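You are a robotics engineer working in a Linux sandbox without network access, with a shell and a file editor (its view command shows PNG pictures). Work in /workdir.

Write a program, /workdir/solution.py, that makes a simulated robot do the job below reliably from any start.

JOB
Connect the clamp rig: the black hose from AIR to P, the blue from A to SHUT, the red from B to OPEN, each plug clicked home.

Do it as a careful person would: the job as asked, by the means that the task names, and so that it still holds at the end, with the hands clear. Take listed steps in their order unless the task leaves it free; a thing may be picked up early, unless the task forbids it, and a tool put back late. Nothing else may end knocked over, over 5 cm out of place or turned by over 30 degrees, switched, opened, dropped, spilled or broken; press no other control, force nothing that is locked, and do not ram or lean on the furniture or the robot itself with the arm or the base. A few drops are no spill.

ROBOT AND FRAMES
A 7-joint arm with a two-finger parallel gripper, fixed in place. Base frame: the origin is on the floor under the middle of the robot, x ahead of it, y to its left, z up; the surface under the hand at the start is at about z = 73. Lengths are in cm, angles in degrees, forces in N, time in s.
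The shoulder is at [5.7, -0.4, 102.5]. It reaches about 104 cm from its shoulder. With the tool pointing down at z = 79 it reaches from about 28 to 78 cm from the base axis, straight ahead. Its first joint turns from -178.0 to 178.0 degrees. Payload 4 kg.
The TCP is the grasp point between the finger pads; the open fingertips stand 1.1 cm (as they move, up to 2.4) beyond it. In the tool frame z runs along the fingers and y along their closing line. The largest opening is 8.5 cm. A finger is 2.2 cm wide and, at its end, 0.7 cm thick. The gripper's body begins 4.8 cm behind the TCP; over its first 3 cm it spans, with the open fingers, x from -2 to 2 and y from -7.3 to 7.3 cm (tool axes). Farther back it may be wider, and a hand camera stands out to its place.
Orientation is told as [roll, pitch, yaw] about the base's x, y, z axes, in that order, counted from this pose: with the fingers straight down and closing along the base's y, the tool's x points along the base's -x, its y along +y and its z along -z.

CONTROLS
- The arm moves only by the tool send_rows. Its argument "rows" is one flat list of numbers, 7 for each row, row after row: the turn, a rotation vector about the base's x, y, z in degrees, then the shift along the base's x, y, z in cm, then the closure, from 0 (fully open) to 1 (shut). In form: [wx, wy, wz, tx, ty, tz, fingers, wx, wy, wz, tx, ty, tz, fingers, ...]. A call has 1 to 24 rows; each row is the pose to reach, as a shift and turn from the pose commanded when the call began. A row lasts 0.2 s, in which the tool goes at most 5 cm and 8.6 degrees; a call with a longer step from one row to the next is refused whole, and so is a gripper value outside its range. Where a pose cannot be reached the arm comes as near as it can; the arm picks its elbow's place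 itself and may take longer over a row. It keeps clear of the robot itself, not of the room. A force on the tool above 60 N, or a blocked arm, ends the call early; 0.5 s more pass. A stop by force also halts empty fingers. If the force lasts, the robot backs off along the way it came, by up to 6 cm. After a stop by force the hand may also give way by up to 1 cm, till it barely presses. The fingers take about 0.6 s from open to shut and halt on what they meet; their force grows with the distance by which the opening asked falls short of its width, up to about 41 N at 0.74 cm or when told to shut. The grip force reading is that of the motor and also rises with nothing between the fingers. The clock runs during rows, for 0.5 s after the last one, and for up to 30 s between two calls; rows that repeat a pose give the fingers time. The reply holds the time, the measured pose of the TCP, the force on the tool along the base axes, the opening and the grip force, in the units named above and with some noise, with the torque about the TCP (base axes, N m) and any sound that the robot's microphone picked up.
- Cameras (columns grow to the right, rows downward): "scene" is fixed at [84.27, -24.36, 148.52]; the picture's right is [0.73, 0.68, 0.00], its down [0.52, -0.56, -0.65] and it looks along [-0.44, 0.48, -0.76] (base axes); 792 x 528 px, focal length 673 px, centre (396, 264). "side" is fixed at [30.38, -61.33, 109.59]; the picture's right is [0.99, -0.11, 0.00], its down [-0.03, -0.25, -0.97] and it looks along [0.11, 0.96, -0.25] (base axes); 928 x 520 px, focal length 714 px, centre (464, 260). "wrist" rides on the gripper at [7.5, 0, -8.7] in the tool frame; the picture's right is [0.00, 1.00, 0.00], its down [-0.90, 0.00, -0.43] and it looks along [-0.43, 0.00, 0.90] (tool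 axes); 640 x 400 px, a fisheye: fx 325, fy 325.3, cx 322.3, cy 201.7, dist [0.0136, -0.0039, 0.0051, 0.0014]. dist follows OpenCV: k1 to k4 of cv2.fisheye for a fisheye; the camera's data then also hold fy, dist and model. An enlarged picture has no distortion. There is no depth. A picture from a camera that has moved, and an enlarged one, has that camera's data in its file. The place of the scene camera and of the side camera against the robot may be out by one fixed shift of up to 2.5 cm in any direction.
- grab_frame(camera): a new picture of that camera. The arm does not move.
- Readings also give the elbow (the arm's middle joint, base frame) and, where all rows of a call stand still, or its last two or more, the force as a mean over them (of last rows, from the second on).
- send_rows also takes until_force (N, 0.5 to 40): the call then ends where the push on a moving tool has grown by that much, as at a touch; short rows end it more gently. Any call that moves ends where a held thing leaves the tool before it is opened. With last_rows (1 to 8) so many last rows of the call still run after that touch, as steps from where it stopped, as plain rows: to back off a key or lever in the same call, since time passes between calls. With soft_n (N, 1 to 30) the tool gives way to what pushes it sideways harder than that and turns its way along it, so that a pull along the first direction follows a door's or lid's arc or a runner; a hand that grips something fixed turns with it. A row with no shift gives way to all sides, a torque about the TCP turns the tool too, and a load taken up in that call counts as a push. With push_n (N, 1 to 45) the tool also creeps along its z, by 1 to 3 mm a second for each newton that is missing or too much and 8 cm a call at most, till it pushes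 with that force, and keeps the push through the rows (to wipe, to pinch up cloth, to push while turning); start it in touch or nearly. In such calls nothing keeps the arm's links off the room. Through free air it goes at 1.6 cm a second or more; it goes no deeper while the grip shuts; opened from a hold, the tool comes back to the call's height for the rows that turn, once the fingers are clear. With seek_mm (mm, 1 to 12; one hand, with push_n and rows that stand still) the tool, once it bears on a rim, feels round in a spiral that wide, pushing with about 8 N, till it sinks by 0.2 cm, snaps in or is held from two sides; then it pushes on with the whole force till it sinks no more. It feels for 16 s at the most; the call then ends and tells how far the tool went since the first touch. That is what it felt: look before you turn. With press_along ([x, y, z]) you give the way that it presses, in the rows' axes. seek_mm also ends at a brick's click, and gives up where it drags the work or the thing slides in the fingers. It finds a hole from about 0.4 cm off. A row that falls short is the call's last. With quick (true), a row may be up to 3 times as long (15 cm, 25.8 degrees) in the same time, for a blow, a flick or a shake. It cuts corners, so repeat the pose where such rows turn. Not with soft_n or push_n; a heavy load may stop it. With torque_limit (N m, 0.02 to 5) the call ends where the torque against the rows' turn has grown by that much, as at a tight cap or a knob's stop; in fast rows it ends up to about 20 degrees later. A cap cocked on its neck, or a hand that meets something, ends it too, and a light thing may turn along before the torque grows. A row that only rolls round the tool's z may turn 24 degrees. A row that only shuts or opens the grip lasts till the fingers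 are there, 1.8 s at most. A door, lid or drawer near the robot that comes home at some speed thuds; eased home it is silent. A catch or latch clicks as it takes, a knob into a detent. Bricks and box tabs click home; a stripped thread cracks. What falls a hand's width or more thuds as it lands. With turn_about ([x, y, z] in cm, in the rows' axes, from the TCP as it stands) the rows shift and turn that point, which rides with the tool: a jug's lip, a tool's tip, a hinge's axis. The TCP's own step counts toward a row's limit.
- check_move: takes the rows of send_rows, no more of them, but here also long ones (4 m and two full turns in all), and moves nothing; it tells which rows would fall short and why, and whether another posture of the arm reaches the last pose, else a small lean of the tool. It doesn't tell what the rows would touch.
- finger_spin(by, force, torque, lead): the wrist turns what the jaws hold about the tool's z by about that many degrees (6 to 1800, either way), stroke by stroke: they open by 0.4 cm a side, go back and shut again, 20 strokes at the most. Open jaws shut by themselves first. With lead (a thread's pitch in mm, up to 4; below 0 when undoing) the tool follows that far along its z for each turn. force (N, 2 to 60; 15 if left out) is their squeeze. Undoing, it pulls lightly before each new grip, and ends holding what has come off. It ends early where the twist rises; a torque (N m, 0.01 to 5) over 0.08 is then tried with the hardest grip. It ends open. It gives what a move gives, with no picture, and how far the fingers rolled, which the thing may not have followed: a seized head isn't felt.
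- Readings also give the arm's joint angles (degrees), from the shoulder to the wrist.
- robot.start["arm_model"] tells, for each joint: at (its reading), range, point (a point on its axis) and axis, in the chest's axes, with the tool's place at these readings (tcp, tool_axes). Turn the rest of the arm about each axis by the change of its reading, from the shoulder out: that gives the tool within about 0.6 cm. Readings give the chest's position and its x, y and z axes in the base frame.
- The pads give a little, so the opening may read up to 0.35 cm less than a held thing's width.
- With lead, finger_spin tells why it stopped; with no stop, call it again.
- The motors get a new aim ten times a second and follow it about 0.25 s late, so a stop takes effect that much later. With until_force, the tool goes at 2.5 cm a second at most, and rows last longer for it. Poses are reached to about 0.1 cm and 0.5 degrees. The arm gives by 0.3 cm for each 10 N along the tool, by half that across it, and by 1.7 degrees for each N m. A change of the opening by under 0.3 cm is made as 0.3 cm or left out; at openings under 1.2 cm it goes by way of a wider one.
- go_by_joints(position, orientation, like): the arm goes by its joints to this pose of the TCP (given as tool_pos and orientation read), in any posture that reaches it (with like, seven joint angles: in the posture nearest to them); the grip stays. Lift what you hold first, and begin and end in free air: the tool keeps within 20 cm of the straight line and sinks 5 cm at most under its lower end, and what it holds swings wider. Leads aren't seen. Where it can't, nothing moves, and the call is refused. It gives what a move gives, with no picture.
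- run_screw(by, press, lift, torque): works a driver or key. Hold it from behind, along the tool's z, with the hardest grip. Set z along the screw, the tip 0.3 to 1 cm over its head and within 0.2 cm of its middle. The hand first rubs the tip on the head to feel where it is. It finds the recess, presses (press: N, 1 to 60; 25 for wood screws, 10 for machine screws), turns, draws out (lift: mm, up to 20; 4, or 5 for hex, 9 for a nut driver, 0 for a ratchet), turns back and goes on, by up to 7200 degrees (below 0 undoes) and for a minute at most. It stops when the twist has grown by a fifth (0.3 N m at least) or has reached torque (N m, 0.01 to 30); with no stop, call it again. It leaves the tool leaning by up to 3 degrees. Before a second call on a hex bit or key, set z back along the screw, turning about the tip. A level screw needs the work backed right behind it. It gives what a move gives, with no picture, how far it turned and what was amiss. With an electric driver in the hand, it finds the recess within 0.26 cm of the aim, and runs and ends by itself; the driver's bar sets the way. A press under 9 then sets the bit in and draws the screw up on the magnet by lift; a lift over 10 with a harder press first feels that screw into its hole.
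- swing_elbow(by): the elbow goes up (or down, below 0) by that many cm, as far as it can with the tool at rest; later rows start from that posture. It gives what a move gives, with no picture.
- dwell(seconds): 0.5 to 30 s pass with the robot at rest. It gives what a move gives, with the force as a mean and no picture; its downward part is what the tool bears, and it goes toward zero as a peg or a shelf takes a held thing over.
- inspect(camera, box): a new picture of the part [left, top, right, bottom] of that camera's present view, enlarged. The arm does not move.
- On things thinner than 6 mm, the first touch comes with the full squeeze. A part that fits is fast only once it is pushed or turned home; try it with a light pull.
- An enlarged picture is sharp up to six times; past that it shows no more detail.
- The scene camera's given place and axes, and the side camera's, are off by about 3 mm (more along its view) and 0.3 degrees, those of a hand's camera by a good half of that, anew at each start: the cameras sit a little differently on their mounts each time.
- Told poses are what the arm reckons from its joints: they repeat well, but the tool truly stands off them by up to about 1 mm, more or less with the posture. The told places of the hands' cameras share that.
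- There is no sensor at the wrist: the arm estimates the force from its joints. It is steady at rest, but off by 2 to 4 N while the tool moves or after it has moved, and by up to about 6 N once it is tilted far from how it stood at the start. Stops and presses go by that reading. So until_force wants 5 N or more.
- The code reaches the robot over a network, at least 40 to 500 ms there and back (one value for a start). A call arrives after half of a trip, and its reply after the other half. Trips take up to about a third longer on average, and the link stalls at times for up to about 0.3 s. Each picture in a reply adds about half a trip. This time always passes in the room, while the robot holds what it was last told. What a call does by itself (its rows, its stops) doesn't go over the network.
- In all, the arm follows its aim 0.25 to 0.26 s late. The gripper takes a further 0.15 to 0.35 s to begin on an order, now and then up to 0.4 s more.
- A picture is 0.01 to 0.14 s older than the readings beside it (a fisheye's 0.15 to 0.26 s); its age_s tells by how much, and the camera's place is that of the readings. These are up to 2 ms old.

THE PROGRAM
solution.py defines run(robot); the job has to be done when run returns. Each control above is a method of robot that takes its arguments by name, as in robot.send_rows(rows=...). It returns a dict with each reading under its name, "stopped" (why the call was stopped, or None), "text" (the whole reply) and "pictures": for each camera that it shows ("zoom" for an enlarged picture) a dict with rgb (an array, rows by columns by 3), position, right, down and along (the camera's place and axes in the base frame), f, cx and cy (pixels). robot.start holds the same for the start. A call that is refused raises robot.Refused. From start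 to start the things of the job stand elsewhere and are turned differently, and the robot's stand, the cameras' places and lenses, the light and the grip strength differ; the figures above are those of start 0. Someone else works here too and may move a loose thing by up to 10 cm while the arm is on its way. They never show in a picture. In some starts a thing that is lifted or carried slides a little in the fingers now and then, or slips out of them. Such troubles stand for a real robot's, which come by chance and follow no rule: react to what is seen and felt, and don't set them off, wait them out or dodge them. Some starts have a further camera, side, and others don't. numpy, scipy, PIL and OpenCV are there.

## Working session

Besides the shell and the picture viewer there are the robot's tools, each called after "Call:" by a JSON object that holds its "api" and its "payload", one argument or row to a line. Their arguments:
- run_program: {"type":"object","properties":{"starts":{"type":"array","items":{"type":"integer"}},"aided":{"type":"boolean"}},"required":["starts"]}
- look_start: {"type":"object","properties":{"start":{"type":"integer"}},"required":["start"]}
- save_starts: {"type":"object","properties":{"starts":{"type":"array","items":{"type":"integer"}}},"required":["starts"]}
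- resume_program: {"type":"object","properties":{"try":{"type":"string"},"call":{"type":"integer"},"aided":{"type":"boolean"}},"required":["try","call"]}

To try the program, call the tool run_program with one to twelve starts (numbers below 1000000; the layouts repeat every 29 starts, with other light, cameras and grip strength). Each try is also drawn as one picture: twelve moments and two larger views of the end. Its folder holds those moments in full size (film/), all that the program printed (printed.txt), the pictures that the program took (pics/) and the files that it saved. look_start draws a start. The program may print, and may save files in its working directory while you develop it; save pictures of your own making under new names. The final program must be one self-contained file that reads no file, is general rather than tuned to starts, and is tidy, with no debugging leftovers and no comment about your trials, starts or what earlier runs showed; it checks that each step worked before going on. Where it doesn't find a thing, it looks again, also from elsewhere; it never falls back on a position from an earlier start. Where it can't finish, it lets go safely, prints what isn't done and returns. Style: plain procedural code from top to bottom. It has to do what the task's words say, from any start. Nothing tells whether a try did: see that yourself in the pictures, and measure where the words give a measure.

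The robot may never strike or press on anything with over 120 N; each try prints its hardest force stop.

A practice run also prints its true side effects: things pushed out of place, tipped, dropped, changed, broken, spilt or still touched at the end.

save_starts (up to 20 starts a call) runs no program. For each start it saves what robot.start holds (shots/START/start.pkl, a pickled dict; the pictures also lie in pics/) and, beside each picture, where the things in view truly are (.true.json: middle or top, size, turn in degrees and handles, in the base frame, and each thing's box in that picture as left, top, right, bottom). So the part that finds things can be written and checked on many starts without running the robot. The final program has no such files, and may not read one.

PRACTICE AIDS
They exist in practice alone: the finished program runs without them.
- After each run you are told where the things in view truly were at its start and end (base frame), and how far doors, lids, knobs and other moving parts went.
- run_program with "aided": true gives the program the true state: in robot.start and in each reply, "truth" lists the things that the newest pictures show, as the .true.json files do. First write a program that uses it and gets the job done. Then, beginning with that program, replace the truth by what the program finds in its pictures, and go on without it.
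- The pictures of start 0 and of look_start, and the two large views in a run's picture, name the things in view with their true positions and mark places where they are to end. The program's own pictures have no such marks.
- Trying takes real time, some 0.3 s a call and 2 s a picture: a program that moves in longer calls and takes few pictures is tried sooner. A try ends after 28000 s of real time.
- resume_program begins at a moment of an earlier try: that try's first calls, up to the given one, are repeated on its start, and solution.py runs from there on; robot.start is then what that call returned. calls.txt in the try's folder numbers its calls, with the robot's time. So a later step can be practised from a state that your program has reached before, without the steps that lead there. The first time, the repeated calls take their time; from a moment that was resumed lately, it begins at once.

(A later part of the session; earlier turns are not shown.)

```bash
cd /workdir; cat src/b_vision.py
```

```text
# ---------------------------------------------------------------- pictures

def view_of(picture, distance):
    """A picture with its camera and its colour maps, for things at about this distance."""
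    u, _, vt = np.linalg.svd(np.array([picture[k] for k in ("right", "down", "along")], float))
    scale = picture["f"] / distance
    view = {"eye": np.array(picture["position"], float), "axes": u @ vt, "scale": scale,
            "focal": np.array([picture["f"], picture.get("fy", picture["f"])]),
            "centre": np.array([picture["cx"], picture["cy"]]),
            "dist": picture["dist"] if picture.get("model") == "fisheye" else None}
    rgb = picture["rgb"].astype(np.float32)
    log = np.log(blur(rgb, 0.7) + 8)
    r, g, b = cv2.split(log)
    red = ramp(r - g, 0.45, 0.8) * ramp(g - b, 0.75, 0.5)
    blue = ramp(b - r, 0.3, 0.7) * ramp(b - g, 0.0, 0.12)
    brass = ramp(g - b, 0.22, 0.5) * ramp(r - g, -0.05, 0.08) * (1 - red)
    light = log.max(2)
    green = ramp(g - (r + b) / 2, 0.04, 0.14)
    black = ramp(np.float32(np.percentile(light[::4, ::4], 65)) - light, 0.1, 1.2) ** 0.8
    black *= (1 - 0.8 * green) * (1 - red) * (1 - blue) * (1 - brass)
    view.update(red=red, blue=blue, black=black, brass=brass, rgb=rgb)
    return view


def blur(image, sigma):
    return cv2.GaussianBlur(image, (0, 0), max(sigma, 0.3))


def project(view, points):
    q = (points - view["eye"]) @ view["axes"].T
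    if view["dist"] is None:
        gain = 1 / np.maximum(q[..., 2], 1e-3)
    else:
        radius = np.hypot(q[..., 0], q[..., 1]) + 1e-9
        theta = np.arctan2(radius, q[..., 2])
        gain = theta * np.polyval([*view["dist"][::-1], 1], theta ** 2) / radius
    return view["centre"] + view["focal"] * q[..., :2] * gain[..., None]


def sample(view, image, points, outside=0.0):
    """The image's values where the points show."""
    pixels = project(view, points).astype(np.float32).reshape(-1, 2)
    count = len(pixels)
    pixels = np.vstack([pixels, np.zeros((-count % 1024, 2), np.float32)]).reshape(-1, 1024, 2)
    values = cv2.remap(image, pixels.clip(-9, 9999), None, cv2.INTER_LINEAR, borderValue=(outside,) * 3)
    return values.reshape(-1, *image.shape[2:])[:count].reshape(*points.shape[:-1], *image.shape[2:])


def facing(view, centres, axes):
    """For turned parts: their frames, as rows (axis, towards the camera, sideways)."""
    sight = view["eye"] - centres
    near = unit(sight - dot(sight, axes) * axes)
    return np.stack([axes, near, np.cross(axes, near)], -2)


def edge_model(faces, rings, sides, spacing):
    """The edges of a turned part as rows of (place, near, near if seen from beyond, side, on a circle)."""
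    rows = []
    for place, radius, inner, way in faces + [(*ring, ring[1], 1) for ring in rings]:
        count = int(3 * radius / spacing) + 2
        for side in radius * np.sin(np.radians(np.linspace(-68, 68, count))):
            rim = np.sqrt(radius ** 2 - side ** 2)
            in_sight = np.sqrt(inner ** 2 - side ** 2) if abs(side) < inner else -rim
            rows.append((place, *(rim, in_sight)[::way], side, 1))
    for start, end, radius in sides:
        for place in np.arange(start + spacing / 2, end, spacing):
            rows += [(place, 0, 0, radius, 0), (place, 0, 0, -radius, 0)]
    return np.array(rows, float)


PLUG_EDGES = edge_model(PLUG_FACES, PLUG_RINGS, PLUG_SIDES + [BODY_SIDE], 0.2)
HELD_EDGES = edge_model(PLUG_FACES, PLUG_RINGS, PLUG_SIDES, 0.1)
SEATED_EDGES = edge_model(PLUG_FACES[1:], PLUG_RINGS[3:], PLUG_SIDES[2:] + [BODY_SIDE], 0.15)
SOCKET_EDGES = edge_model(SOCKET_FACES, SOCKET_RINGS, SOCKET_SIDES, 0.2)


def edge_points(view, model, centres, axes):
    """The points and tangents of a turned part's edges, for each of its poses."""
    place, near, near_beyond, side, circle = model.T
    near = np.where(dot(view["eye"] - centres, axes) > place, near_beyond, near)
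    frames = facing(view, centres, axes)
    points = np.stack(np.broadcast_arrays(place, near, side), -1) @ frames
    tangents = np.stack(np.broadcast_arrays(1 - circle, -side * circle, near * circle), -1) @ frames
    return centres[..., None, :] + points, tangents


def edge_score(view, model, centres, axes, gap):
    """Mean contrast across the edges of a turned part, for each of its poses."""
    if gap not in view:
        view[gap] = blur(view["rgb"], 0.7 * gap * view["scale"])
    points, tangents = edge_points(view, model, centres, axes)
    normals = gap * unit(np.cross(tangents, points - view["eye"]))
    step = sample(view, view[gap], points + normals, np.nan) - sample(view, view[gap], points - normals, np.nan)
    contrast = np.nan_to_num(np.linalg.norm(step, axis=-1))
    return 0.4 * np.log1p(contrast / 20).mean(-1)


def plug_template():
    """Rows of (along, near, side, weight of the hose's colour, weight of brass)."""
    patches = [((-1.1, -0.4, 0.4, 1.1), (-0.45, 0, 0.45), 0.7, 1.0, 0.0),
               ((-1.0, 0.0, 1.0), (-1.0, 1.0), 0.0, -0.7, 0.0),
               ((-1.55, -1.8), (-0.25, 0, 0.25), 0.45, -0.3, 0.7),
               ((-1.75,), (-0.85, 0.85), 0.0, -0.2, -0.3),
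               ((-2.4, -3.0), (0,), 0.3, 0.3, -0.2),
               ((-2.7,), (-0.75, 0.75), 0.0, -0.2, 0.0),
               ((1.9, 2.3), (0,), 0.3, -0.3, 0.0)]
    return np.array([(place, np.sqrt(max(radius ** 2 - side ** 2, 0)), side,
                      colour / len(places) / len(sides), brass / len(places) / len(sides))
                     for places, sides, radius, colour, brass in patches
                     for place in places for side in sides])


PLUG_TEMPLATE = plug_template()


def colour_score(views, colour, centres, axes):
    """How much the colours look like a plug (0 to 2), for each pose."""
    total = 0
    for view in views:
        if (colour, "pair") not in view:
            view[colour, "pair"] = blur(np.dstack([view[colour], view["brass"]]), 0.08 * view["scale"])
        spots = centres[..., None, :] + PLUG_TEMPLATE[:, :3] @ facing(view, centres, axes)
        total = total + np.sum(sample(view, view[colour, "pair"], spots) * PLUG_TEMPLATE[:, 3:], (-1, -2))
    return total / len(views)


def plug_score(views, colour, centres, axes, model=PLUG_EDGES):
    """How much colours and edges together look like a plug, for each pose."""
    edges = np.mean([edge_score(view, model, centres, axes, 0.05) for view in views], 0)
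    return colour_score(views, colour, centres, axes) + 6 * edges


def right_colour(views, colour, plug):
    """1 where the plug's body has this colour, down to 0 where it has not."""
    body = PLUG_TEMPLATE[:12, :3]
    return ramp(np.mean([sample(view, view[colour], plug[0] + body @ facing(view, *plug)) for view in views]), 0.2, 0.42)


def fit_plug(views, colour, plug):
    """The pose near this one that fits best, first by colours and then by edges too, and its score."""
    for score, shift, tilt in ((colour_score, 0.25, 0.12), (plug_score, 0.1, 0.05)):
        first, second = across(plug[1])

        def poses(x):
            return plug[0] + x[..., :3], unit(plug[1] + x[..., 3:4] * first + x[..., 4:5] * second)

        best, mark = maximise(lambda x: score(views, colour, *poses(x)), [shift] * 3 + [tilt] * 2, 9, 160)
        plug = poses(best)
    return plug, mark * right_colour(views, colour, plug)


def fit_seated(views, colour, plug):
    """How far from this place the views show a plug that stands in a socket, and its score."""
    def score(shifts):
        return plug_score(views, colour, plug[0] + shifts, plug[1] + 0 * shifts, SEATED_EDGES)

    steps = np.arange(-0.5, 0.51, 0.1)
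    shifts = lattice(steps, steps, np.arange(-0.5, 1.3, 0.1)).reshape(-1, 3)
    start = shifts[score(shifts).argmax()]
    shift, mark = maximise(lambda x: score(start + x), [0.05, 0.05, 0.08], 6, 100)
    return start + shift, mark * right_colour(views, colour, (plug[0] + start + shift, plug[1]))


def part_votes(views, colour, points):
    """How well the views agree that a plug's body, and that a brass ferrule, is at each of the points."""
    votes = 0
    for view in views:
        if (colour, "parts") not in view:
            scale = view["scale"]
            body = blur(view[colour], 0.3 * scale) - 0.7 * blur(view[colour], 1.6 * scale)
            ferrule = blur(view["brass"], 0.25 * scale) - 0.8 * blur(view["brass"], 0.8 * scale)
            view[colour, "parts"] = np.dstack([ramp(body, 0.25, 0.55), np.sqrt(ramp(ferrule, 0, 0.2))])
        votes = votes + sample(view, view[colour, "parts"], points)
    return np.moveaxis(votes, -1, 0)


def guess_plugs(views, colour, middle, reach, height):
    """Rough plugs within reach of middle and up to this height over the table, the likeliest first."""
    steps = np.arange(-reach, reach + 0.1, 0.4)
    grid = lattice(middle[0] + steps, middle[1] + steps, TABLE_Z + np.arange(0.6, height, 0.4))
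    bodies, ferrules = part_votes(views, colour, grid)
    votes = bodies * ndimage.maximum_filter(ferrules, 11)
    peaks = votes > 0.7 * ndimage.maximum_filter(votes, 5)
    centres, order = grid[peaks][np.argsort(-votes[peaks])[:3000]], np.arange(200)
    slope = 0.45 - 1.45 * (order + 0.5) / len(order)
    axes = heading(137.5 * order) * np.sqrt(1 - slope ** 2)[:, None] + slope[:, None] * UP
    if not len(centres):
        return []
    votes = (part_votes(views, colour, centres[:, None] + PLUG_FERRULE * axes)[1]
             + part_votes(views, colour, centres[:, None] + 0.7 * axes)[0])
    centres, axes, guesses = centres.repeat(10, 0), axes[np.argsort(-votes)[:, :10].ravel()], []
    marks = colour_score(views, colour, centres, axes)
    for _ in range(40):
        centre, axis = centres[marks.argmax()], axes[marks.argmax()]
        guesses.append((centre, axis))
        marks[np.linalg.norm(centres - centre, axis=1) + 1.3 * np.linalg.norm(axes - axis, axis=1) < 1 + reach / 20] = -9
    return guesses


def find_plugs(views, colour, middle, reach, known):
    """The plugs of this colour, other than the known ones, that the views agree on within reach of middle."""
    guesses = [plug for plug in guess_plugs(views, colour, middle, reach, 13) if is_apart(plug, known)]
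    plugs = []
    for plug, mark in sorted((fit_plug(views, colour, plug) for plug in guesses[:12]), key=lambda fit: -fit[1]):
        if mark > PLUG_MARK and is_apart(plug, known + plugs):
            plugs.append(plug)
    return plugs[:2 - len(known)]


def is_apart(plug, others):
    """Whether the plug overlaps none of the others."""
    places = np.linspace(PLUG_REAR, PLUG_FRONT, 9)[:, None]
    points = (plug[0] + places * plug[1])[:, None]
    return all(np.linalg.norm(points - (centre + places * axis), axis=-1).min() > 1.0 for centre, axis in others)


def socket_spots(view):
    """A map that is high on brass patches of a socket's size."""
    if "spots" not in view:
        view["spots"] = blur(view["brass"], 0.5 * view["scale"]) - blur(view["brass"], 1.6 * view["scale"])
    return view["spots"]


def rig_score(views, rigs):
    """How well all six sockets fall on brass, for each row of rig poses."""
    tops = rig_sockets(rigs) - 1.5 * UP
    found = np.mean([sample(view, socket_spots(view), tops) for view in views], 0)
    return np.sqrt(found.clip(0, 1)).mean(-1)


def rig_sockets(rigs):
    axes = Rotation.from_euler("z", rigs[:, 3:], degrees=True).as_matrix()
    return rigs[:, None, :3] + np.array(list(SOCKETS.values())) @ axes.transpose(0, 2, 1)


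def search_rig(views, middle, reach):
    """The rig's rough pose within reach of middle, from the pattern of its sockets, and its score."""
    steps = np.arange(-reach - 12, reach + 12, 0.4)
    grid = lattice(middle[0] + steps, middle[1] + steps, [TABLE_Z + 5.0])[:, :, 0]
    found = np.mean([sample(view, socket_spots(view), grid) for view in views], 0)
    found = np.sqrt(blur(found, 1.0).clip(0, 0.3))
    guesses = []
    for yaw in range(0, 360, 3):
        cells = np.rint(on_rig(np.array([0, 0, 0, yaw]), list(SOCKETS.values()))[:, :2] / 0.4).astype(int)
        total = sum(np.roll(found, -cell, (0, 1)) for cell in cells)
        place = grid.reshape(-1, 3)[total.argmax()]
        guesses.append((total.max(), np.array([place[0], place[1], TABLE_Z, yaw])))
    rig = max(guesses, key=lambda guess: guess[0])[1]
    shift, mark = maximise(lambda x: rig_score(views, rig + x), [0.3, 0.3, 0.3, 2.0])
    return rig + shift, mark


def fit_rig(views, rig):
    """The rig's pose near this one that fits the edges of its sockets best."""
    for gap, spread in ((0.12, 0.2), (0.04, 0.05)):
        def score(x):
            tops = rig_sockets(rig + x)
            return sum(edge_score(view, SOCKET_EDGES, tops, UP + 0 * tops, gap).mean(-1) for view in views)

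        rig = rig + maximise(score, [spread, spread, spread, 5 * spread], 7, 120)[0]
    return rig


def fit_socket(views, top):
    """The top of the socket that the views show near this place, and its score."""
    def score(tops, gap):
        return np.mean([edge_score(view, SOCKET_EDGES, tops, UP + 0 * tops, gap) for view in views], 0)

    steps = np.arange(-0.6, 0.61, 0.08)
    tops = top + lattice(steps, steps, steps[2:-2]).reshape(-1, 3)
    top = tops[np.argmax(score(tops, 0.06) - 0.05 * np.linalg.norm(tops - top, axis=1))]
    for gap in (0.04, 0.02):
        shift, mark = maximise(lambda x: score(top + x, gap), [2 * gap] * 3, 7, 120)
        top = top + shift
    return top, mark


def fit_held(view, colour, expected):
    """The plug between the pads and its score; expected and the answer are in the tool's frame."""
    position, axes = view["tool"]
    rear = expected[0] - PLUG_FRONT * expected[1]
    sight = unit(rear - (view["eye"] - position) @ axes)
    shifts = np.array([np.cross([0, 1.0, 0], sight), sight, [0, 1.0, 0]])
    pitch = np.arctan2(expected[1][0], expected[1][2])

    def poses(x):
        """Rows of (across the view, along the view, sideways, pitch, swing) about the body's rear face."""
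        angles = pitch + np.radians(x[..., 3])
        axis = unit(np.stack([np.sin(angles), np.radians(x[..., 4]), np.cos(angles)], -1))
        return rear * [1, 0, 1] + x[..., :3] @ shifts + PLUG_FRONT * axis, axis

    def score(x, gap):
        centre, axis = poses(x)
        plug = position + centre @ axes.T, axis @ axes.T
        return colour_score([view], colour, *plug) + 12 * edge_score(view, HELD_EDGES, *plug, gap)

    fits = []
    for tilt in (0, -10, 10, -22, 22, -38, 38):
        tries = lattice(np.arange(-2, 2, 0.06), np.arange(-1.6, 1.7, 0.4), [-0.12, 0, 0.12], [tilt], [0]).reshape(-1, 5)
        start = tries[np.argmax(score(tries, 0.06) - 0.2 * np.linalg.norm(tries[:, :2], axis=1))]
        shift, mark = maximise(lambda x: score(start + x, 0.04), [0.04, 0.2, 0.06, 4, 1.5], 7, 120)
        fits.append((mark, start + shift))
    start = max(fits, key=lambda fit: fit[0])[1]
    shift, mark = maximise(lambda x: score(start + x, 0.022), [0.02, 0.08, 0.02, 3, 0.6], 14, 200)
    centre, axis = poses(start + shift)
    return (centre, axis), mark * right_colour([view], colour, (position + axes @ centre, axes @ axis))


def find_wall(views, place, away):
    """The straight edge beyond this place, roughly towards away, where the table meets something darker.

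    It is given as (outward normal, distance along it), or None where there is no such edge.
    """
    normals = heading(away + np.arange(-70, 71, 2.0))
    outs, alongs = np.arange(3, 60, 1.0), np.arange(-45, 46, 1.5)
    points = at_height(place, TABLE_Z) + (outs[:, None, None, None] * normals[:, None]
                                          + alongs[:, None] * np.cross(UP, normals)[:, None])
    marks = 0
    for view in views:
        light = sample(view, np.log(blur(view["rgb"][..., 1], 2.0) + 8), points, np.nan)
        drops = np.minimum(light[:-6] - light[4:-2], light[2:-4] - light[6:])
        marks = marks + np.nan_to_num(drops).clip(-0.3, 0.3).mean(-1)
    distances = normals @ place + outs[3:-3, None]
    marks[distances < normals @ SHOULDER + 27] = 0
    out, direction = np.unravel_index(marks.argmax(), marks.shape)
    return (normals[direction], distances[out, direction]) if marks.max() > WALL_MARK else None
```

```bash
cd /workdir; cat src/c_plan.py
```

```text
# ---------------------------------------------------------------- poses and paths

def twist(axes):
    """The yaw that the tool would have if it were tilted to point straight down."""
    x, z = axes[..., 0], axes[..., 2]
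    return bearing((z - UP) * x[..., 2:] / (z[..., 2:] - 1) - x)


def upright_tool(yaw):
    forward = -heading(yaw)
    return np.stack([forward, np.cross(-UP, forward), -UP + 0 * forward], -1)


def winding(pose):
    """How far the last joint is turned from its upper limit, which lies at about 0."""
    return (bearing(pose[0] - SHOULDER) - twist(pose[1])) % 360


def within_reach(position, nearest, farthest):
    """The position, drawn in or out to this range of distances from the arm's first axis."""
    radius = span(position, SHOULDER)[..., None]
    return position + heading(bearing(position - SHOULDER)) * (radius.clip(nearest, farthest) - radius)


def blend(pose, other, part):
    """The poses that lie this part of the way from one to the other."""
    return pose[0] + part * (other[0] - pose[0]), turn(part * turn_between(pose[1], other[1])) @ pose[1]


def along(poses):
    """The poses with others in between."""
    return [blend(a, b, part) for a, b in zip(poses, poses[1:]) for part in (0, 0.35, 0.7)] + poses[-1:]


def orbit(pivot, start, end, arc, spin):
    """Upright poses from the start pose to the end position that go round the pivot by arc and turn by spin."""
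    poses = []
    for part in np.linspace(0, 1, 2 + int(max(abs(arc) / 30, abs(spin) / 60)))[1:]:
        radius = span(start[0], pivot) * (1 - part) + span(end, pivot) * part
        position = pivot + radius * heading(bearing(start[0] - pivot) + part * arc)
        poses.append((at_height(position, start[0][2] * (1 - part) + end[2] * part),
                      upright_tool(twist(start[1]) + part * spin)))
    return poses


def holding(plug, side, hold):
    """The tool's pose when it has the plug as in hold and leans off the plug's axis towards side."""
    def frame(axis, towards):
        towards = unit(towards - dot(towards, axis) * axis)
        return np.stack(np.broadcast_arrays(axis, towards, np.cross(axis, towards)), -1)

    axes = frame(plug[1], side) @ np.swapaxes(frame(hold[1], np.cross([0, 1.0, 0], hold[1])), -1, -2)
    return plug[0] - (axes @ hold[0][..., None])[..., 0], axes


def pad_hold(pitch, depth):
    """A plug in the tool's frame, at this pitch to the fingers and so deep inside the pads' corner."""
    sin, cos = np.sin(np.radians(pitch)), np.cos(np.radians(pitch))
    axis, side = np.array([sin, 0, cos]), np.array([cos, 0, -sin])
    return PAD_CORNER + depth * side + min(depth * sin / cos - min(0.6, depth / sin / cos / 2), 0.5) * axis, axis


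def seated_plug(rig, socket):
    return on_rig(rig, SOCKETS[socket]) + PLUG_FRONT * UP, -UP


def seated_ends(cell, socket):
    """The other end of the hose that belongs in this socket, in a list that is empty until that end is home."""
    return [seated_plug(cell["rig"], PARTNERS[socket])] if PARTNERS[socket] in cell["seated"] else []


def over_socket(top, height, lean, hold):
    """The tool's pose with the plug upright and its tip this high over a socket's top."""
    return holding((top + (PLUG_TIP + height) * UP, -UP), heading(lean), hold)


def way_in(pose, axis):
    """The poses by which the empty hand comes down to this one at a plug: high and upright, near, there."""
    steep = max(-axis[2], 0)
    back = unit((1 - steep) * UP - steep * pose[1][..., 2])
    near = pose[0] + 6.5 * back, pose[1]
    high = within_reach(at_height(near[0] + 5 * back, HIGH_Z), 30, 58)
    return [(high, upright_tool(twist(pose[1]))), near, pose]


# ---------------------------------------------------------------- what is in the way

def arch(plug, other):
    """Points on the hose between two plugs."""
    t = np.linspace(0, 1, 40)[:, None]
    a, b = plug[0] + PLUG_REAR * plug[1], other[0] + PLUG_REAR * other[1]
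    spread = 2.5 * heading(bearing(b - a))
    for pull in np.arange(4, 30):
        c, d = a - pull * plug[1] - spread, b - pull * other[1] + spread
        points = (1 - t) ** 3 * a + 3 * t * (1 - t) ** 2 * c + 3 * t ** 2 * (1 - t) * d + t ** 3 * b
        if np.linalg.norm(np.diff(points, axis=0), axis=1).sum() > HOSE_LENGTH:
            break
    return points


def balls(points, radius):
    return np.column_stack([points, np.full(len(points), radius)])


def plug_balls(plug):
    return balls(plug[0] + np.array([-1.6, -0.8, 0, 0.8])[:, None] * plug[1], 0.72)


def obstacles(rig, seated, socket=None):
    """Balls (x, y, z, radius) for what is hard, less the given socket, and for the hoses that are in place."""
    tops = [(x, y, top) for x0, x1, y0, y1, top in BLOCKS
            for x in np.linspace(x0, x1, int(x1 - x0) + 2) for y in np.linspace(y0, y1, int(y1 - y0) + 2)]
    hard = [balls(on_rig(rig, tops), 0.0)]
    hard += [balls(on_rig(rig, [top]) - 0.7 * UP, 0.8) for name, top in SOCKETS.items() if name != socket]
    hard += [plug_balls(seated_plug(rig, name)) for name in seated if name != socket]
    soft = [np.zeros((1, 4))]
    soft += [balls(arch(seated_plug(rig, a), seated_plug(rig, b)), 0.3) for _, a, b in HOSES if {a, b} <= seated]
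    return np.vstack(hard), np.vstack(soft)


def floor_under(rig, points, blocks=()):
    """The height of the table, the rig's plate or one of these blocks under the points."""
    x, y, _ = np.moveaxis((points - rig[:3]) @ turn(rig[3] * UP), -1, 0)
    heights = [top * (x > x0 - 0.3) * (x < x1 + 0.3) * (y > y0 - 0.3) * (y < y1 + 0.3)
               for x0, x1, y0, y1, top in [PLATE, *blocks]]
    return rig[2] + np.max(heights, 0)


def hand_boxes():
    """The hand, its fingers GAP apart, as boxes of (x, |y|, z) ranges."""
    fingers = np.array(FINGER_BOXES) + np.array([0, 0, 1, 1, 0, 0]) * GAP / 2
    return np.vstack([fingers, BODY_BOXES]).reshape(-1, 3, 2).astype(np.float32)


def clearance(pose, things):
    """The least gap between the hand and the balls; it is below zero where they overlap."""
    x, y, z = np.moveaxis((things[:, :3] - pose[0][..., None, :]) @ pose[1], -1, 0).astype(np.float32)
    y, least = abs(y), np.inf
    for (x0, x1), (y0, y1), (z0, z1) in hand_boxes():
        sideways = np.maximum(y0 - y, y - y1) if y0 else y - y1
        outside = np.maximum(np.maximum(x0 - x, x - x1), np.maximum(z0 - z, z - z1))
        least = np.minimum(least, np.maximum(outside, sideways))
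    return np.min(least - things[:, 3], -1)


# ---------------------------------------------------------------- choosing a grasp

def reach_cost(pose, wall):
    """0 where the arm takes the pose with ease, and 20 or more where it cannot or would meet the wall."""
    wrist = pose[0] - WRIST_TO_TCP * pose[1][..., 2]
    line, length = unit(wrist - SHOULDER), np.linalg.norm(wrist - SHOULDER, axis=-1, keepdims=True)
    foot = (UPPER_ARM ** 2 - FOREARM ** 2 + length ** 2) / (2 * length)
    radius = np.sqrt(np.maximum(UPPER_ARM ** 2 - foot ** 2, 0))
    upward = unit(UP - dot(UP, line) * line)
    bend, farthest = 180, np.maximum(pose[0] @ wall[0], wrist @ wall[0])
    for swivel in (-40, -20, 0, 20, 40):
        out = np.cos(np.radians(swivel)) * upward + np.sin(np.radians(swivel)) * np.cross(line, upward)
        elbow = SHOULDER + foot * line + radius * out
        bend = np.minimum(bend, angle_between(wrist - elbow, pose[1][..., 2]) + 0.15 * abs(swivel))
        farthest = np.maximum(farthest, elbow @ wall[0])
    return (np.interp(length[..., 0], [25, 26, 33, 67, 72, 73], [22, 2, 0, 0, 1, 21])
            + np.interp(bend, [105, 116, 122], [0, 1.5, 21.5])
            + np.interp(wall[1] - farthest, [9, 12, 17], [22, 3, 0]))


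def path_cost(cell, poses, hard, soft):
    """How hard the poses are to reach, and how near they bring the hand to things."""
    corners = np.array([(x, sign * y, z) for xs, ys, zs in hand_boxes()
                        for x in xs for y in ys for z in zs for sign in (-1, 1)])
    worst = 0
    for pose in poses:
        points = pose[0][..., None, :] + corners @ np.swapaxes(pose[1], -1, -2)
        height = points[..., 2] - floor_under(cell["rig"], points)
        tips, rest = height[..., :32].min(-1), height[..., 32:].min(-1)
        gap = np.minimum(clearance(pose, hard), rest - 0.4)
        worst = np.maximum(worst, np.stack([
            reach_cost(pose, cell["wall"]), 20 * ramp(tips, 0.05, -0.3),
            np.interp(gap, [-0.2, 0.3, 1.3], [22.5, 2.5, 0]),
            np.interp(clearance(pose, soft), [-1.5, 0, 1.5], [12, 3, 0])]))
    return worst.sum(0)


def footprint_cost(views, pose):
    """How much hose the pictures show where the fingertips would come down."""
    spots = np.array([(x, sign * (GAP / 2 + y), 2.3) for x in (-1, -0.5) for y in (-0.1, 0.4, 0.8) for sign in (-1, 1)])
    points = pose[0][..., None, :] + spots @ np.swapaxes(pose[1], -1, -2)
    seen = [sample(view, view["red"] + view["blue"] + ramp(view["black"], 0.5, 0.9), points) for view in views]
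    return 10 * np.min(seen, 0).mean(-1) if views else 0


def cover_cost(views, colour, plug):
    """How much the pictures show of another hose lying across the plug."""
    points = plug[0] + np.linspace(PLUG_REAR, PLUG_TIP, 10)[:, None] * plug[1] + BODY_SIDE[2] * UP
    seen = [sum(sample(view, view[other], points) for other in {"red", "blue"} - {colour}).mean() for view in views]
    return 12 * min(seen, default=0)


def take_costs(cell, colour, plug, others, holds, views):
    """The sides from which the hand may come at a plug, and the cost of each for each hold."""
    hard, soft = obstacles(cell["rig"], cell["seated"])
    hard = np.vstack([hard] + [plug_balls(other) for other in others])
    standing = plug[1][2] < -0.5
    if standing:
        soft = np.vstack([soft] + [balls(arch(plug, other), -0.5) for other in others])
    sides = heading(BEARINGS)[:, :2] @ np.array(across(plug[1]))
    sides = sides[sides[:, 2] > -0.65]
    costs = []
    for hold in holds:
        pose = holding(plug, sides, hold)
        cost = path_cost(cell, along(way_in(pose, plug[1])), hard, soft)
        costs.append(cost if standing else cost + footprint_cost(views, pose) + 2 * (1 - sides[:, 2]))
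    return sides, np.array(costs) + cover_cost(views, colour, plug)


def push_cost(cell, socket, hold, leans, heights):
    """The cost of bringing a plug, held so, down into the socket with the hand leaning towards these bearings."""
    hard, soft = obstacles(cell["rig"], cell["seated"], socket)
    plug = seated_plug(cell["rig"], socket)
    soft = np.vstack([soft] + [balls(arch(plug, other), -0.5) for other in seated_ends(cell, socket)])
    pose = holding(plug, heading(leans), hold)
    above = [(pose[0] + height * UP, pose[1]) for height in heights]
    return path_cost(cell, along(way_in(pose, -UP))[1:] + above, hard, soft)


def standing_plug(rig, socket, direction):
    """How a hose's free end stands on this side of the socket that holds its other end."""
    spot = on_rig(rig, SOCKETS[socket]) + LOOP_WIDTH * heading(direction)
    return at_height(spot, floor_under(rig, spot, BLOCKS) + PLUG_TIP), unit(-UP - 0.15 * heading(direction))


def landing_costs(cell, socket):
    """For each bearing from a socket, how hard its hose would be to finish if the free end came to stand about there."""
    plugs = [standing_plug(cell["rig"], socket, direction) for direction in BEARINGS[::2]]
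    options = grasp_options(dict(cell, seated=cell["seated"] | {socket}), PARTNERS[socket], plugs, [])
    costs = [min([option["cost"] for option in options if option["plug"] is plug], default=TOO_COSTLY)
             + 3 * (plug[0][2] > TABLE_Z + 5) for plug in plugs]
    return np.interp(BEARINGS, BEARINGS[::2], ndimage.gaussian_filter1d(costs, 0.9, mode="wrap"), period=360)


def tether_arc(cell, socket, plug):
    """The way round its seated end, as a signed angle, by which a hose's free end best gets to its socket."""
    rig = cell["rig"]
    pivot, end = on_rig(rig, SOCKETS[PARTNERS[socket]]), at_height(on_rig(rig, SOCKETS[socket]), TETHER_Z)
    start, soft = (at_height(plug[0], TETHER_Z), TOOL_DOWN), obstacles(rig, cell["seated"])[1]

    def cost(arc):
        gap = min(span(position, soft).min() for position, _ in orbit(pivot, start, end, arc, 0))
        return abs(arc) / 100 + 2 * ramp(gap, 5, 1)

    arc = (bearing(end - pivot) - bearing(plug[0] - pivot)) % 360
    return min(arc, arc - 360, key=cost)


def grasp_options(cell, socket, plugs, views):
    """Ways to take one of the free plugs and push it into the socket."""
    top, anchors = on_rig(cell["rig"], SOCKETS[socket]), seated_ends(cell, socket)
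    chord = bearing(on_rig(cell["rig"], SOCKETS[PARTNERS[socket]]) - top)
    shapes = [(pitch, depth) for pitch in (21, 27, 33, 39, 45, 51, 57, 63) for depth in (0.5, 0.8)]
    holds, typical = [pad_hold(*shape) for shape in shapes], pad_hold(39, 0.5)
    heights = [3, 8] if anchors or not cell["seated"] else [8, 18, CARRY_Z - top[2] - 2]
    pushes = np.array([push_cost(cell, socket, hold, BEARINGS, heights) + abs(pitch - 40) / 20 + 2 * (0.8 - depth)
                       for hold, (pitch, depth) in zip(holds, shapes)])
    landings = None if anchors else landing_costs(cell, socket)
    options = []
    for plug in plugs:
        others = anchors or [other for other in plugs if other is not plug]
        sides, takes = take_costs(cell, COLOURS[socket], plug, others, holds, views)
        costs = takes[:, :, None] + pushes[:, None]
        taking = holding(plug, sides, typical)
        winds = winding(taking)[:, None] + 0 * BEARINGS
        spins = twist(over_socket(top, 0, BEARINGS, typical)[1]) - twist(taking[1])[:, None]
        apart = others[0][0] - plug[0] if others else across(plug[1])[0]
        bends = np.degrees(np.arctan2(np.cross(sides, plug[1]) @ apart, sides @ apart))[:, None] % 360
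        if anchors:
            arc, skews = tether_arc(cell, socket, plug), bends - (chord - BEARINGS) % 360
            spins = arc + skews + wrap(spins - arc - skews)
            winds = (winds - spins / 2) % 360 + spins / 2
            beyond = np.maximum(abs(winds - 180), abs(winds - spins - 180)) - 175
            costs += np.interp(beyond, [0, 35, 45], [0, 1.5, 20]) + ((arc - skews) / 200) ** 2 + (skews / 130) ** 2
        else:
            arc = 0
            costs += np.interp(BEARINGS + bends + LOOP_CURL, BEARINGS, landings - landings.min(), period=360)
        for i, j in zip(*np.nonzero(costs.min(0) < TOO_COSTLY)):
            k = costs[:, i, j].argmin()
            options.append({"cost": costs[k, i, j], "plug": plug, "others": others, "side": sides[i],
                            "hold": holds[k], "lean": BEARINGS[j], "wind": winds[i, j], "spin": spins[i, j],
                            "arc": arc})
    return options


def shifting_options(cell, socket, plugs, views):
    """Ways to take one of the free plugs, also off centre or by its hose, only to set it down elsewhere."""
    shapes = [(pitch, depth, 0, aside) for pitch in (10, 20, 35, 50, 65, 80) for depth in (0.5, 0.8)
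              for aside in (0, -0.45, 0.45)]
    shapes += [(pitch, 0.5, back, aside) for pitch, back in ((35, 3.2), (80, 4.0)) for aside in (0, -0.85, 0.85)]
    holds = [(centre + back * axis + [0, aside, 0], axis)
             for pitch, depth, back, aside in shapes for centre, axis in [pad_hold(pitch, depth)]]
    options = []
    for plug in plugs:
        others = seated_ends(cell, socket) + [other for other in plugs if other is not plug]
        sides, costs = take_costs(cell, COLOURS[socket], plug, others, holds, views)
        options += [{"cost": cost + shapes[k][2] + abs(shapes[k][3]), "plug": plug, "others": others,
                     "side": sides[i], "hold": holds[k], "lean": np.nan}
                    for (k, i), cost in np.ndenumerate(costs) if cost < 20]
    return options


def wary_cost(cell, option):
    """An option's cost, raised for what it shares with those that have failed."""
    cost = option["cost"]
    for failed in cell["failed"]:
        same_plug = np.linalg.norm(option["plug"][0] - failed["plug"][0]) < 2
        same_grasp = same_plug and angle_between(option["side"], failed["side"]) < 25
        same_lean = abs(wrap(option["lean"] - failed["lean"])) < 15
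        cost += 1.5 * same_grasp + 1.5 * same_lean + 4 * (same_grasp and same_lean)
    return cost


def fetch_path(option):
    """The poses from high over a plug down to its grasp."""
    return way_in(holding(option["plug"], option["side"], option["hold"]), option["plug"][1])


def delivery_path(cell, socket, option):
    """The poses from an upright one over the place where a plug was taken to its hovering over the socket."""
    high, near, _ = fetch_path(option)
    hover = over_socket(on_rig(cell["rig"], SOCKETS[socket]), HOVER, option["lean"], option["hold"])
    for pivot, _ in seated_ends(cell, socket):
        lifted, end = (at_height(near[0], TETHER_Z), high[1]), at_height(hover[0], TETHER_Z)
        arc = option["arc"] + wrap(bearing(end - pivot) - bearing(lifted[0] - pivot) - option["arc"])
        spin = option["spin"] + wrap(twist(hover[1]) - twist(high[1]) - option["spin"])
        return [lifted] + orbit(pivot, lifted, end, arc, spin) + [hover]
    stage = within_reach(at_height(high[0], CARRY_Z), 42, 50), upright_tool(twist(hover[1]))
    return [stage, (at_height(hover[0], CARRY_Z if cell["seated"] else HIGH_Z), hover[1]), hover]


def resting_place(cell, position, others):
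    """A place on the table near this one, in easy reach and clear of the rig, the wall and the other plugs."""
    steps = np.arange(-30, 31.0)
    spots = at_height(position, TABLE_Z) + lattice(steps, steps, [0]).reshape(-1, 3)
    lacks = [abs(span(spots, SHOULDER) - 51) - 4, 22 - span(spots, cell["rig"]),
             spots @ cell["wall"][0] + 22 - cell["wall"][1]]
    lacks += [5 - span(spots, centre - back * axis) for centre, axis in others for back in (0, 4, 8)]
    return spots[np.argmin(span(spots, position) + 4 * np.maximum(lacks, 0).sum(0))]
```

```bash
cd /workdir; cat src/d_motion.py src/e_job.py
```

```text
# ---------------------------------------------------------------- moving and looking

def new_cell(robot):
    """What the program knows: the robot's last reply, its hand camera, the rig and the plugs that are home."""
    cell = {"robot": robot, "reply": robot.start, "closure": 0.0, "lens_shift": 0.0,
            "rig": None, "wall": (UP, np.inf), "seated": set(), "popped": False, "failed": []}
    position, axes = tool_pose(cell)
    cell["lens"] = view_of(robot.start["pictures"]["wrist"], 30)
    cell["mount"] = (cell["lens"]["eye"] - position) @ axes, cell["lens"]["axes"] @ axes
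    return cell


def tool_pose(cell):
    axes = Rotation.from_euler("xyz", cell["reply"]["orientation"], degrees=True).as_matrix()
    return np.array(cell["reply"]["tool_pos"], float), axes @ TOOL_DOWN


def rows_from(start, poses, closure):
    rows, last = [], np.zeros(3)
    for position, axes in poses:
        short = turn_between(start[1], axes)
        last = min(short, short - 360 * unit(short), key=lambda vector: np.linalg.norm(vector - last))
        rows += [*last, *(position - start[0]), closure]
    return [float(value) for value in rows]


def note(cell, reply):
    """Keep the robot's reply, and whether a plug that the fingers do not hold was heard to pop out."""
    cell["reply"] = reply
    cell["popped"] |= "pop" in reply.get("heard", "") and not has_plug(cell)


def move(cell, poses, step=4.0, rest=1, **limits):
    """Take the tool through the poses in rows of at most this length.  True if nothing stopped it."""
    path = [tool_pose(cell)]
    for pose in poses:
        last = path[-1]
        count = 1 + int(max(np.linalg.norm(pose[0] - last[0]) / step,
                            np.linalg.norm(turn_between(last[1], pose[1])) / min(8.0, 3 * step)))
        path += [blend(last, pose, (k + 1) / count) for k in range(count)]
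    path += path[-1:] * rest
    for k in range(0, len(path) - 1, 22):
        rows = rows_from(path[k], path[k + 1:k + 23], cell["closure"])
        note(cell, cell["robot"].send_rows(rows=rows, **limits))
        if cell["reply"]["stopped"] or "out of reach" in cell["reply"]["text"]:
            return False
    return True


def shift(cell, vector, **options):
    position, axes = tool_pose(cell)
    return move(cell, [(position + vector, axes)], **options)


def set_opening(cell, opening):
    cell["closure"] = 1 - opening / FULL_OPENING
    move(cell, [], rest=3)


def has_something(cell):
    return cell["closure"] == 1 and cell["reply"]["width"] > 0.2


def has_plug(cell):
    return has_something(cell) and abs(cell["reply"]["width"] - 2 * BODY_SIDE[2]) < 0.2


def in_reach(cell, poses):
    return "every row is in reach" in cell["robot"].check_move(rows=rows_from(tool_pose(cell), poses, 0.0))["text"]


def by_joints(cell, pose, wind):
    """Go by the joints to an upright pose, with the elbow up and the last joint wound as told.  True if it did."""
    angles = Rotation.from_matrix(pose[1] @ TOOL_DOWN).as_euler("xyz", degrees=True)
    like = np.array([bearing(pose[0] - SHOULDER), 20, 0, 80, 0, 80, np.clip(180 - wind, -175, 175)])
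    try:
        note(cell, cell["robot"].go_by_joints(position=pose[0].tolist(), orientation=angles.tolist(),
                                              like=like.tolist()))
    except cell["robot"].Refused:
        return False
    return not cell["reply"]["stopped"]


def rise(cell):
    """Draw the hand back and up, till it is upright and over everything."""
    pose = tool_pose(cell)
    if pose[0][2] < HIGH_Z - 1 or pose[1][2, 2] > -0.99:
        high, near, _ = way_in(pose, -UP)
        if pose[0][2] < TETHER_Z and not move(cell, [near], step=2.0, rest=0):
            shift(cell, 5 * UP, step=2.0)
        if not move(cell, [high]):
            by_joints(cell, high, winding(high))


def travel(cell, pose, wind):
    """Go over everything to a high and upright pose.  True if the tool got there."""
    rise(cell)
    if by_joints(cell, pose, wind):
        return True
    start = tool_pose(cell)
    arc = wrap(bearing(pose[0] - SHOULDER) - bearing(start[0] - SHOULDER))
    return move(cell, orbit(SHOULDER, start, pose[0], arc, arc)) and by_joints(cell, pose, wind)


def look(cell, target, radius):
    """A view by the hand's camera, enlarged to show this radius round the target."""
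    (position, axes), (place, aim) = tool_pose(cell), cell["mount"]
    lens = dict(cell["lens"], eye=position + axes @ place, axes=aim @ axes.T)
    distance, size = np.linalg.norm(target - lens["eye"]), np.array(lens["rgb"].shape[1::-1])
    half = max(int(lens["focal"][0] * np.arctan(radius / distance)), 54)
    if 2 * half < size[1]:
        middle = project(lens, target).clip(half, size - half).astype(int)
        box = [*(middle - half).tolist(), *(middle + half).tolist()]
        view = view_of(cell["robot"].inspect(camera="wrist", box=box)["pictures"]["zoom"], distance)
    else:
        view = view_of(cell["robot"].grab_frame(camera="wrist")["pictures"]["wrist"], distance)
    axes = view["axes"].T @ aim
    view["tool"] = view["eye"] - axes @ place, axes
    view["eye"] = view["eye"] + cell["lens_shift"] * axes[:, 2]
    return view


def survey(cell, middle, target, radius, aside):
    """Views of the target from three places high over middle, the outer two this far to either side."""
    out, (normal, distance) = bearing(middle - SHOULDER), cell["wall"]
    places = [within_reach(at_height(middle + ahead * heading(out) + left * heading(out + 90), HIGH_Z), 30, 62)
              for ahead, left in ((0, -aside), (0.55 * aside, 0), (0, aside))]
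    if span(places[2], tool_pose(cell)[0]) < span(places[0], tool_pose(cell)[0]):
        places.reverse()
    views = []
    for place in places:
        pose = place - max(place @ normal + 16 - distance, 0) * normal, upright_tool(out - 180)
        if views:
            move(cell, [pose], rest=2)
        else:
            travel(cell, pose, winding(pose))
            set_opening(cell, FULL_OPENING)
        views.append(look(cell, target, radius))
    return views


# ---------------------------------------------------------------- finding things

def rig_guesses(cell):
    """Places where the rig may be: where it was, then where the cameras show it with the arm here and there."""
    if cell["rig"] is not None:
        yield cell["rig"]
    for direction in (0, -45, 45, -90, 90):
        under = at_height(tool_pose(cell)[0], TABLE_Z)
        for camera in ("scene", "wrist"):
            picture = cell["robot"].grab_frame(camera=camera)["pictures"][camera]
            view = view_of(picture, 0.85 * np.linalg.norm(picture["position"] - under))
            rig, mark = search_rig([view], SHOULDER, 75)
            if mark > RIG_MARK and 25 < span(rig, SHOULDER) < 80:
                yield rig
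        travel(cell, (at_height(SHOULDER + 32 * heading(direction), HIGH_Z), upright_tool(direction - 180)), 180)


def check_rig(cell):
    """Find the rig and see that the seated plugs are still there.  False if there is no rig."""
    for guess in rig_guesses(cell):
        middle = at_height(guess[:3], TABLE_Z + 5)
        views = survey(cell, middle, middle, 13, 16)
        rig, mark = search_rig(views, middle, 12)
        if mark < RIG_MARK:
            continue
        if cell["rig"] is None or span(rig, cell["rig"]) > 0.6 or abs(wrap(rig[3] - cell["rig"][3])) > 3:
            rig = fit_rig(views, np.array([rig[0], rig[1], TABLE_Z, rig[3]]))
            cell["lens_shift"] += rig[2] - TABLE_Z
            for view in views:
                view["eye"] -= (rig[2] - TABLE_Z) * UP
            cell["rig"] = np.array([rig[0], rig[1], TABLE_Z, rig[3]])
        doubtful = {socket for socket in cell["seated"] if not shows_seated(cell, views, socket)}
        if doubtful:
            views = survey(cell, middle - 5 * heading(bearing(middle - SHOULDER)), middle, 13, 23)
            cell["seated"] -= {socket for socket in doubtful if not shows_seated(cell, views, socket)}
        cell["popped"] = False
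        return True
    return False


def shows_seated(cell, views, socket):
    """Whether the views show the right plug home in the socket.  After a pop, less doubt is allowed."""
    offset, mark = fit_seated(views, COLOURS[socket], seated_plug(cell["rig"], socket))
    return mark > SEATED_MARK and np.hypot(*offset[:2]) < 0.4 and offset[2] < (0.17 if cell["popped"] else 0.45)


def scene_view(cell):
    """The fixed camera's first picture, with the camera shifted till the rig shows where it is."""
    picture = cell["robot"].start["pictures"]["scene"]
    view = view_of(picture, np.linalg.norm(picture["position"] - cell["rig"][:3]))
    seen, mark = search_rig([view], cell["rig"], 6)
    if mark > RIG_MARK and np.linalg.norm((cell["rig"] - seen)[:3]) < 4:
        view["eye"] += (cell["rig"] - seen)[:3]
    return view


def plug_guesses(cell, colour, known):
    """Places where a free plug may be: by its hose's seated end, where wide pictures show the like, on the rig."""
    middle, reach = (at_height(known[0][0], TABLE_Z + 3), HOSE_LENGTH) if known else (cell["rig"][:3] + 3 * UP, 64)
    if known:
        yield middle
    views, tried = survey(cell, middle, middle, 90, 14), []
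    for plug in guess_plugs(views, colour, middle, reach, 2.5):
        place = plug[0]
        if len(tried) < 3 and 20 < span(place, SHOULDER) < 80 and all(span(place, old) > 8 for old in tried):
            if span(place, cell["rig"]) > 18:
                wall = find_wall(views + [scene_view(cell)], place, bearing(place - cell["rig"][:3]))
                cell["wall"] = wall or cell["wall"]
            tried.append(place)
            yield place
    yield from middle + 9 * heading(np.arange(0, 360, 90) + 25 * len(cell["failed"]))


def find_free_plugs(cell, socket):
    """The free plugs of the hose that belongs in this socket, and the views that show them."""
    middle, colour, known = cell["rig"][:3], COLOURS[socket], seated_ends(cell, socket)
    for place in plug_guesses(cell, colour, known):
        if span(place, middle) < 18:
            views = survey(cell, place, place, 11, 22)
        else:
            views = survey(cell, place + 10 * heading(bearing(middle - place)), place, 11, 14)
        if plugs := find_plugs(views, colour, place, 12, known):
            return plugs, views
    return [], []


# ---------------------------------------------------------------- handling a plug

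def take(cell, colour, option):
    """From high over a plug, go down, close on it and lift it a little.  True if the fingers have it."""
    plug, (_, near, _) = option["plug"], fetch_path(option)
    set_opening(cell, GAP)
    if not move(cell, [near], step=3.0, rest=2):
        return False
    view = look(cell, plug[0], 4)
    (centre, axis), mark = fit_plug([view], colour, plug)
    sight = unit(centre - view["eye"])
    centre = centre + dot(plug[0] - centre, sight) * sight
    if mark < NEAR_MARK or np.linalg.norm(centre - plug[0]) > 1.2 or angle_between(axis, plug[1]) > 25:
        return False
    pose = holding((centre, plug[1]), option["side"], option["hold"])
    if not move(cell, [blend(tool_pose(cell), pose, 0.8)], step=0.5, rest=0, until_force=12):
        return False
    if not move(cell, [pose], step=0.2, until_force=8):
        if np.linalg.norm(tool_pose(cell)[0] - pose[0]) > 0.5:
            return False
        shift(cell, 0.15 * UP)
    set_opening(cell, 0)
    return has_something(cell) and move(cell, [(pose[0] + 1.5 * UP, pose[1]), near], step=1.5, rest=0)


def let_go(cell):
    set_opening(cell, GAP)
    rise(cell)


def put_down(cell, socket, option):
    """Set the plug down, if the fingers hold it, where it is easy to take again; then let go."""
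    position, axes = tool_pose(cell)
    if has_something(cell):
        if anchors := seated_ends(cell, socket):
            costs = landing_costs(cell, PARTNERS[socket]) + abs(wrap(BEARINGS - bearing(position - anchors[0][0]))) / 60
            spot = standing_plug(cell["rig"], PARTNERS[socket], BEARINGS[costs.argmin()])[0] - PLUG_TIP * UP
            lifted, upright = at_height(position, TETHER_Z), upright_tool(twist(axes))
            move(cell, [(lifted, axes), (lifted, upright), (at_height(spot, TETHER_Z), upright)], step=2.0)
        else:
            spot = resting_place(cell, option["plug"][0], option["others"])
            if span(spot, position) > 16 or position[2] > TABLE_Z + 12:
                pose = at_height(spot, CARRY_Z), fetch_path(option)[0][1]
                move(cell, [(at_height(position, CARRY_Z), axes)], step=3.0)
                travel(cell, pose, winding(pose))
            else:
                move(cell, [(at_height(position + spot - option["plug"][0], position[2]), axes)], step=1.5)
        (position, axes), (centre, axis) = tool_pose(cell), option["hold"]
        lowest = position[2] + axes[2] @ centre + min(PLUG_TIP * axes[2] @ axis, -BODY_SIDE[2])
        shift(cell, (spot[2] + 3.5 - lowest) * UP, step=2.0)
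        shift(cell, -3.2 * UP, step=0.4, until_force=6)
    let_go(cell)


def relocate(cell, socket, plugs, views):
    """Take a plug, or its hose, in whatever way the hand can, and set it down in a better place."""
    options = shifting_options(cell, socket, plugs, views)
    if options:
        option = min(options, key=lambda option: wary_cost(cell, option))
        high = fetch_path(option)[0]
        if not (travel(cell, high, winding(high)) and take(cell, COLOURS[socket], option)):
            cell["failed"].append(option)
        put_down(cell, socket, option)


def look_at_hold(cell, colour, hold, below):
    """How the plug now sits in the fingers (None if it does not), from a view that reaches so far under its tip."""
    position, axes = tool_pose(cell)
    view = look(cell, position + axes @ (hold[0] + (0.3 + below / 2) * hold[1]), 3.0 + below / 2)
    hold, mark = fit_held(view, colour, hold)
    return hold if mark > HELD_MARK and has_plug(cell) else None, view


def line_up(cell, socket, hold, lean, top):
    """Bring the plug upright over the socket's top.  Gives the lean that this took, or None."""
    changes = np.arange(-30, 31, 5.0)
    costs = push_cost(cell, socket, hold, lean + changes, [3]) + abs(changes) / 5
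    lean += changes[costs.argmin()]
    if costs.min() < TOO_COSTLY and move(cell, [over_socket(top, HOVER, lean, hold)], step=1.2, rest=3):
        return lean
    return None


def push_home(cell, mouth):
    """Push the plug in from where its tip is at the socket's mouth.  True if it clicks."""
    resting = cell["reply"]["force"][2]
    move(cell, [(mouth[0] - 0.8 * UP, mouth[1])], step=0.25, rest=0, until_force=10)
    for _ in range(12):
        push, depth = cell["reply"]["force"][2] - resting, mouth[0][2] - tool_pose(cell)[0][2]
        if "snap" in cell["reply"]["text"]:
            shift(cell, max(push - 3, 0) / 25 * UP)
            return True
        if push > (28 if depth > 0.5 else 12) or not has_plug(cell):
            break
        shift(cell, -0.3 * UP, rest=0)
    return False


def seat(cell, socket, hold, lean):
    """From over the socket, line the plug up by eye and push it home.  True if it clicks."""
    top, colour = on_rig(cell["rig"], SOCKETS[socket]), COLOURS[socket]
    for _ in range(4):
        hold, _ = look_at_hold(cell, colour, hold, 0)
        if hold is None or (lean := line_up(cell, socket, hold, lean, top)) is None:
            return False
        views, height = [look(cell, top, 2.5)], 1.1 + 1.7 * ramp(angle_between(hold[1], UP), 48, 63)
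        for _ in range(3):
            aim = over_socket(top, height, lean, hold)
            move(cell, [aim], step=1.0, rest=3)
            hold, view = look_at_hold(cell, colour, hold, height + 0.7)
            top, mark = fit_socket(views + [view], top)
            if hold is None or mark < SOCKET_MARK:
                return False
            better = over_socket(top, height, lean, hold)
            if np.linalg.norm(better[0] - aim[0]) < 0.6 and np.linalg.norm(turn_between(aim[1], better[1])) < 4:
                break
        move(cell, [over_socket(top, 0.6, lean, hold)], step=0.5, rest=2)
        if push_home(cell, over_socket(top, 0, lean, hold)):
            return True
        shift(cell, 5 * UP, step=0.6, rest=2)
    return False


def get_ready(cell, socket, option):
    """Go high over the plug.  True if the arm can reach all that the option asks for."""
    (high, near, grasp), delivery = fetch_path(option), delivery_path(cell, socket, option)
    delivery.append((delivery[-1][0] - (HOVER + 1.5) * UP, delivery[-1][1]))
    if seated_ends(cell, socket):
        return travel(cell, high, option["wind"]) and in_reach(cell, [near, grasp, near] + delivery)
    return (travel(cell, delivery[0], winding(delivery[0])) and in_reach(cell, delivery[1:])
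            and travel(cell, high, option["wind"]) and in_reach(cell, [near, grasp]))


def deliver(cell, socket, option):
    """Carry the plug that was just taken till it hovers over the socket.  True if it got there."""
    lifted, *way, hover = delivery_path(cell, socket, option)
    if seated_ends(cell, socket):
        way.insert(0, lifted)
    elif not (move(cell, fetch_path(option)[:1], step=3.0) and by_joints(cell, lifted, winding(lifted))):
        return False
    return has_plug(cell) and move(cell, way, step=3.5) and move(cell, [hover], step=2.0, rest=3)


def connect(cell, socket):
    """One try at getting a free plug of the right hose home in the socket."""
    plugs, views = find_free_plugs(cell, socket)
    options = grasp_options(cell, socket, plugs, views)
    while options:
        option = min(options, key=lambda option: wary_cost(cell, option))
        if wary_cost(cell, option) > TOO_COSTLY:
            break
        cell["failed"].append(option)
        if get_ready(cell, socket, option):
            if (take(cell, COLOURS[socket], option) and deliver(cell, socket, option)
                    and seat(cell, socket, option["hold"], option["lean"])):
                cell["seated"].add(socket)
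                cell["failed"].clear()
                let_go(cell)
            else:
                put_down(cell, socket, option)
            return
    cell["failed"] = [option for option in cell["failed"] if np.isnan(option["lean"])]
    relocate(cell, socket, plugs, views)


# ---------------------------------------------------------------- the job

def run(robot):
    cell = new_cell(robot)
    tries = dict.fromkeys(COLOURS, 0)
    try:
        while check_rig(cell):
            left = [socket for socket in COLOURS if socket not in cell["seated"]]
            if not left or tries[left[0]] == MOST_TRIES:
                break
            tries[left[0]] += 1
            connect(cell, left[0])
    except robot.Refused as refusal:
        print(f"The robot refused a call: {refusal}")
        let_go(cell)
    shift(cell, 8 * UP)
    missing = [f"{colour} plug in {socket}" for socket, colour in COLOURS.items() if socket not in cell["seated"]]
    print("Not done: " + ", ".join(missing) if missing else "All six plugs are clicked home.")
```

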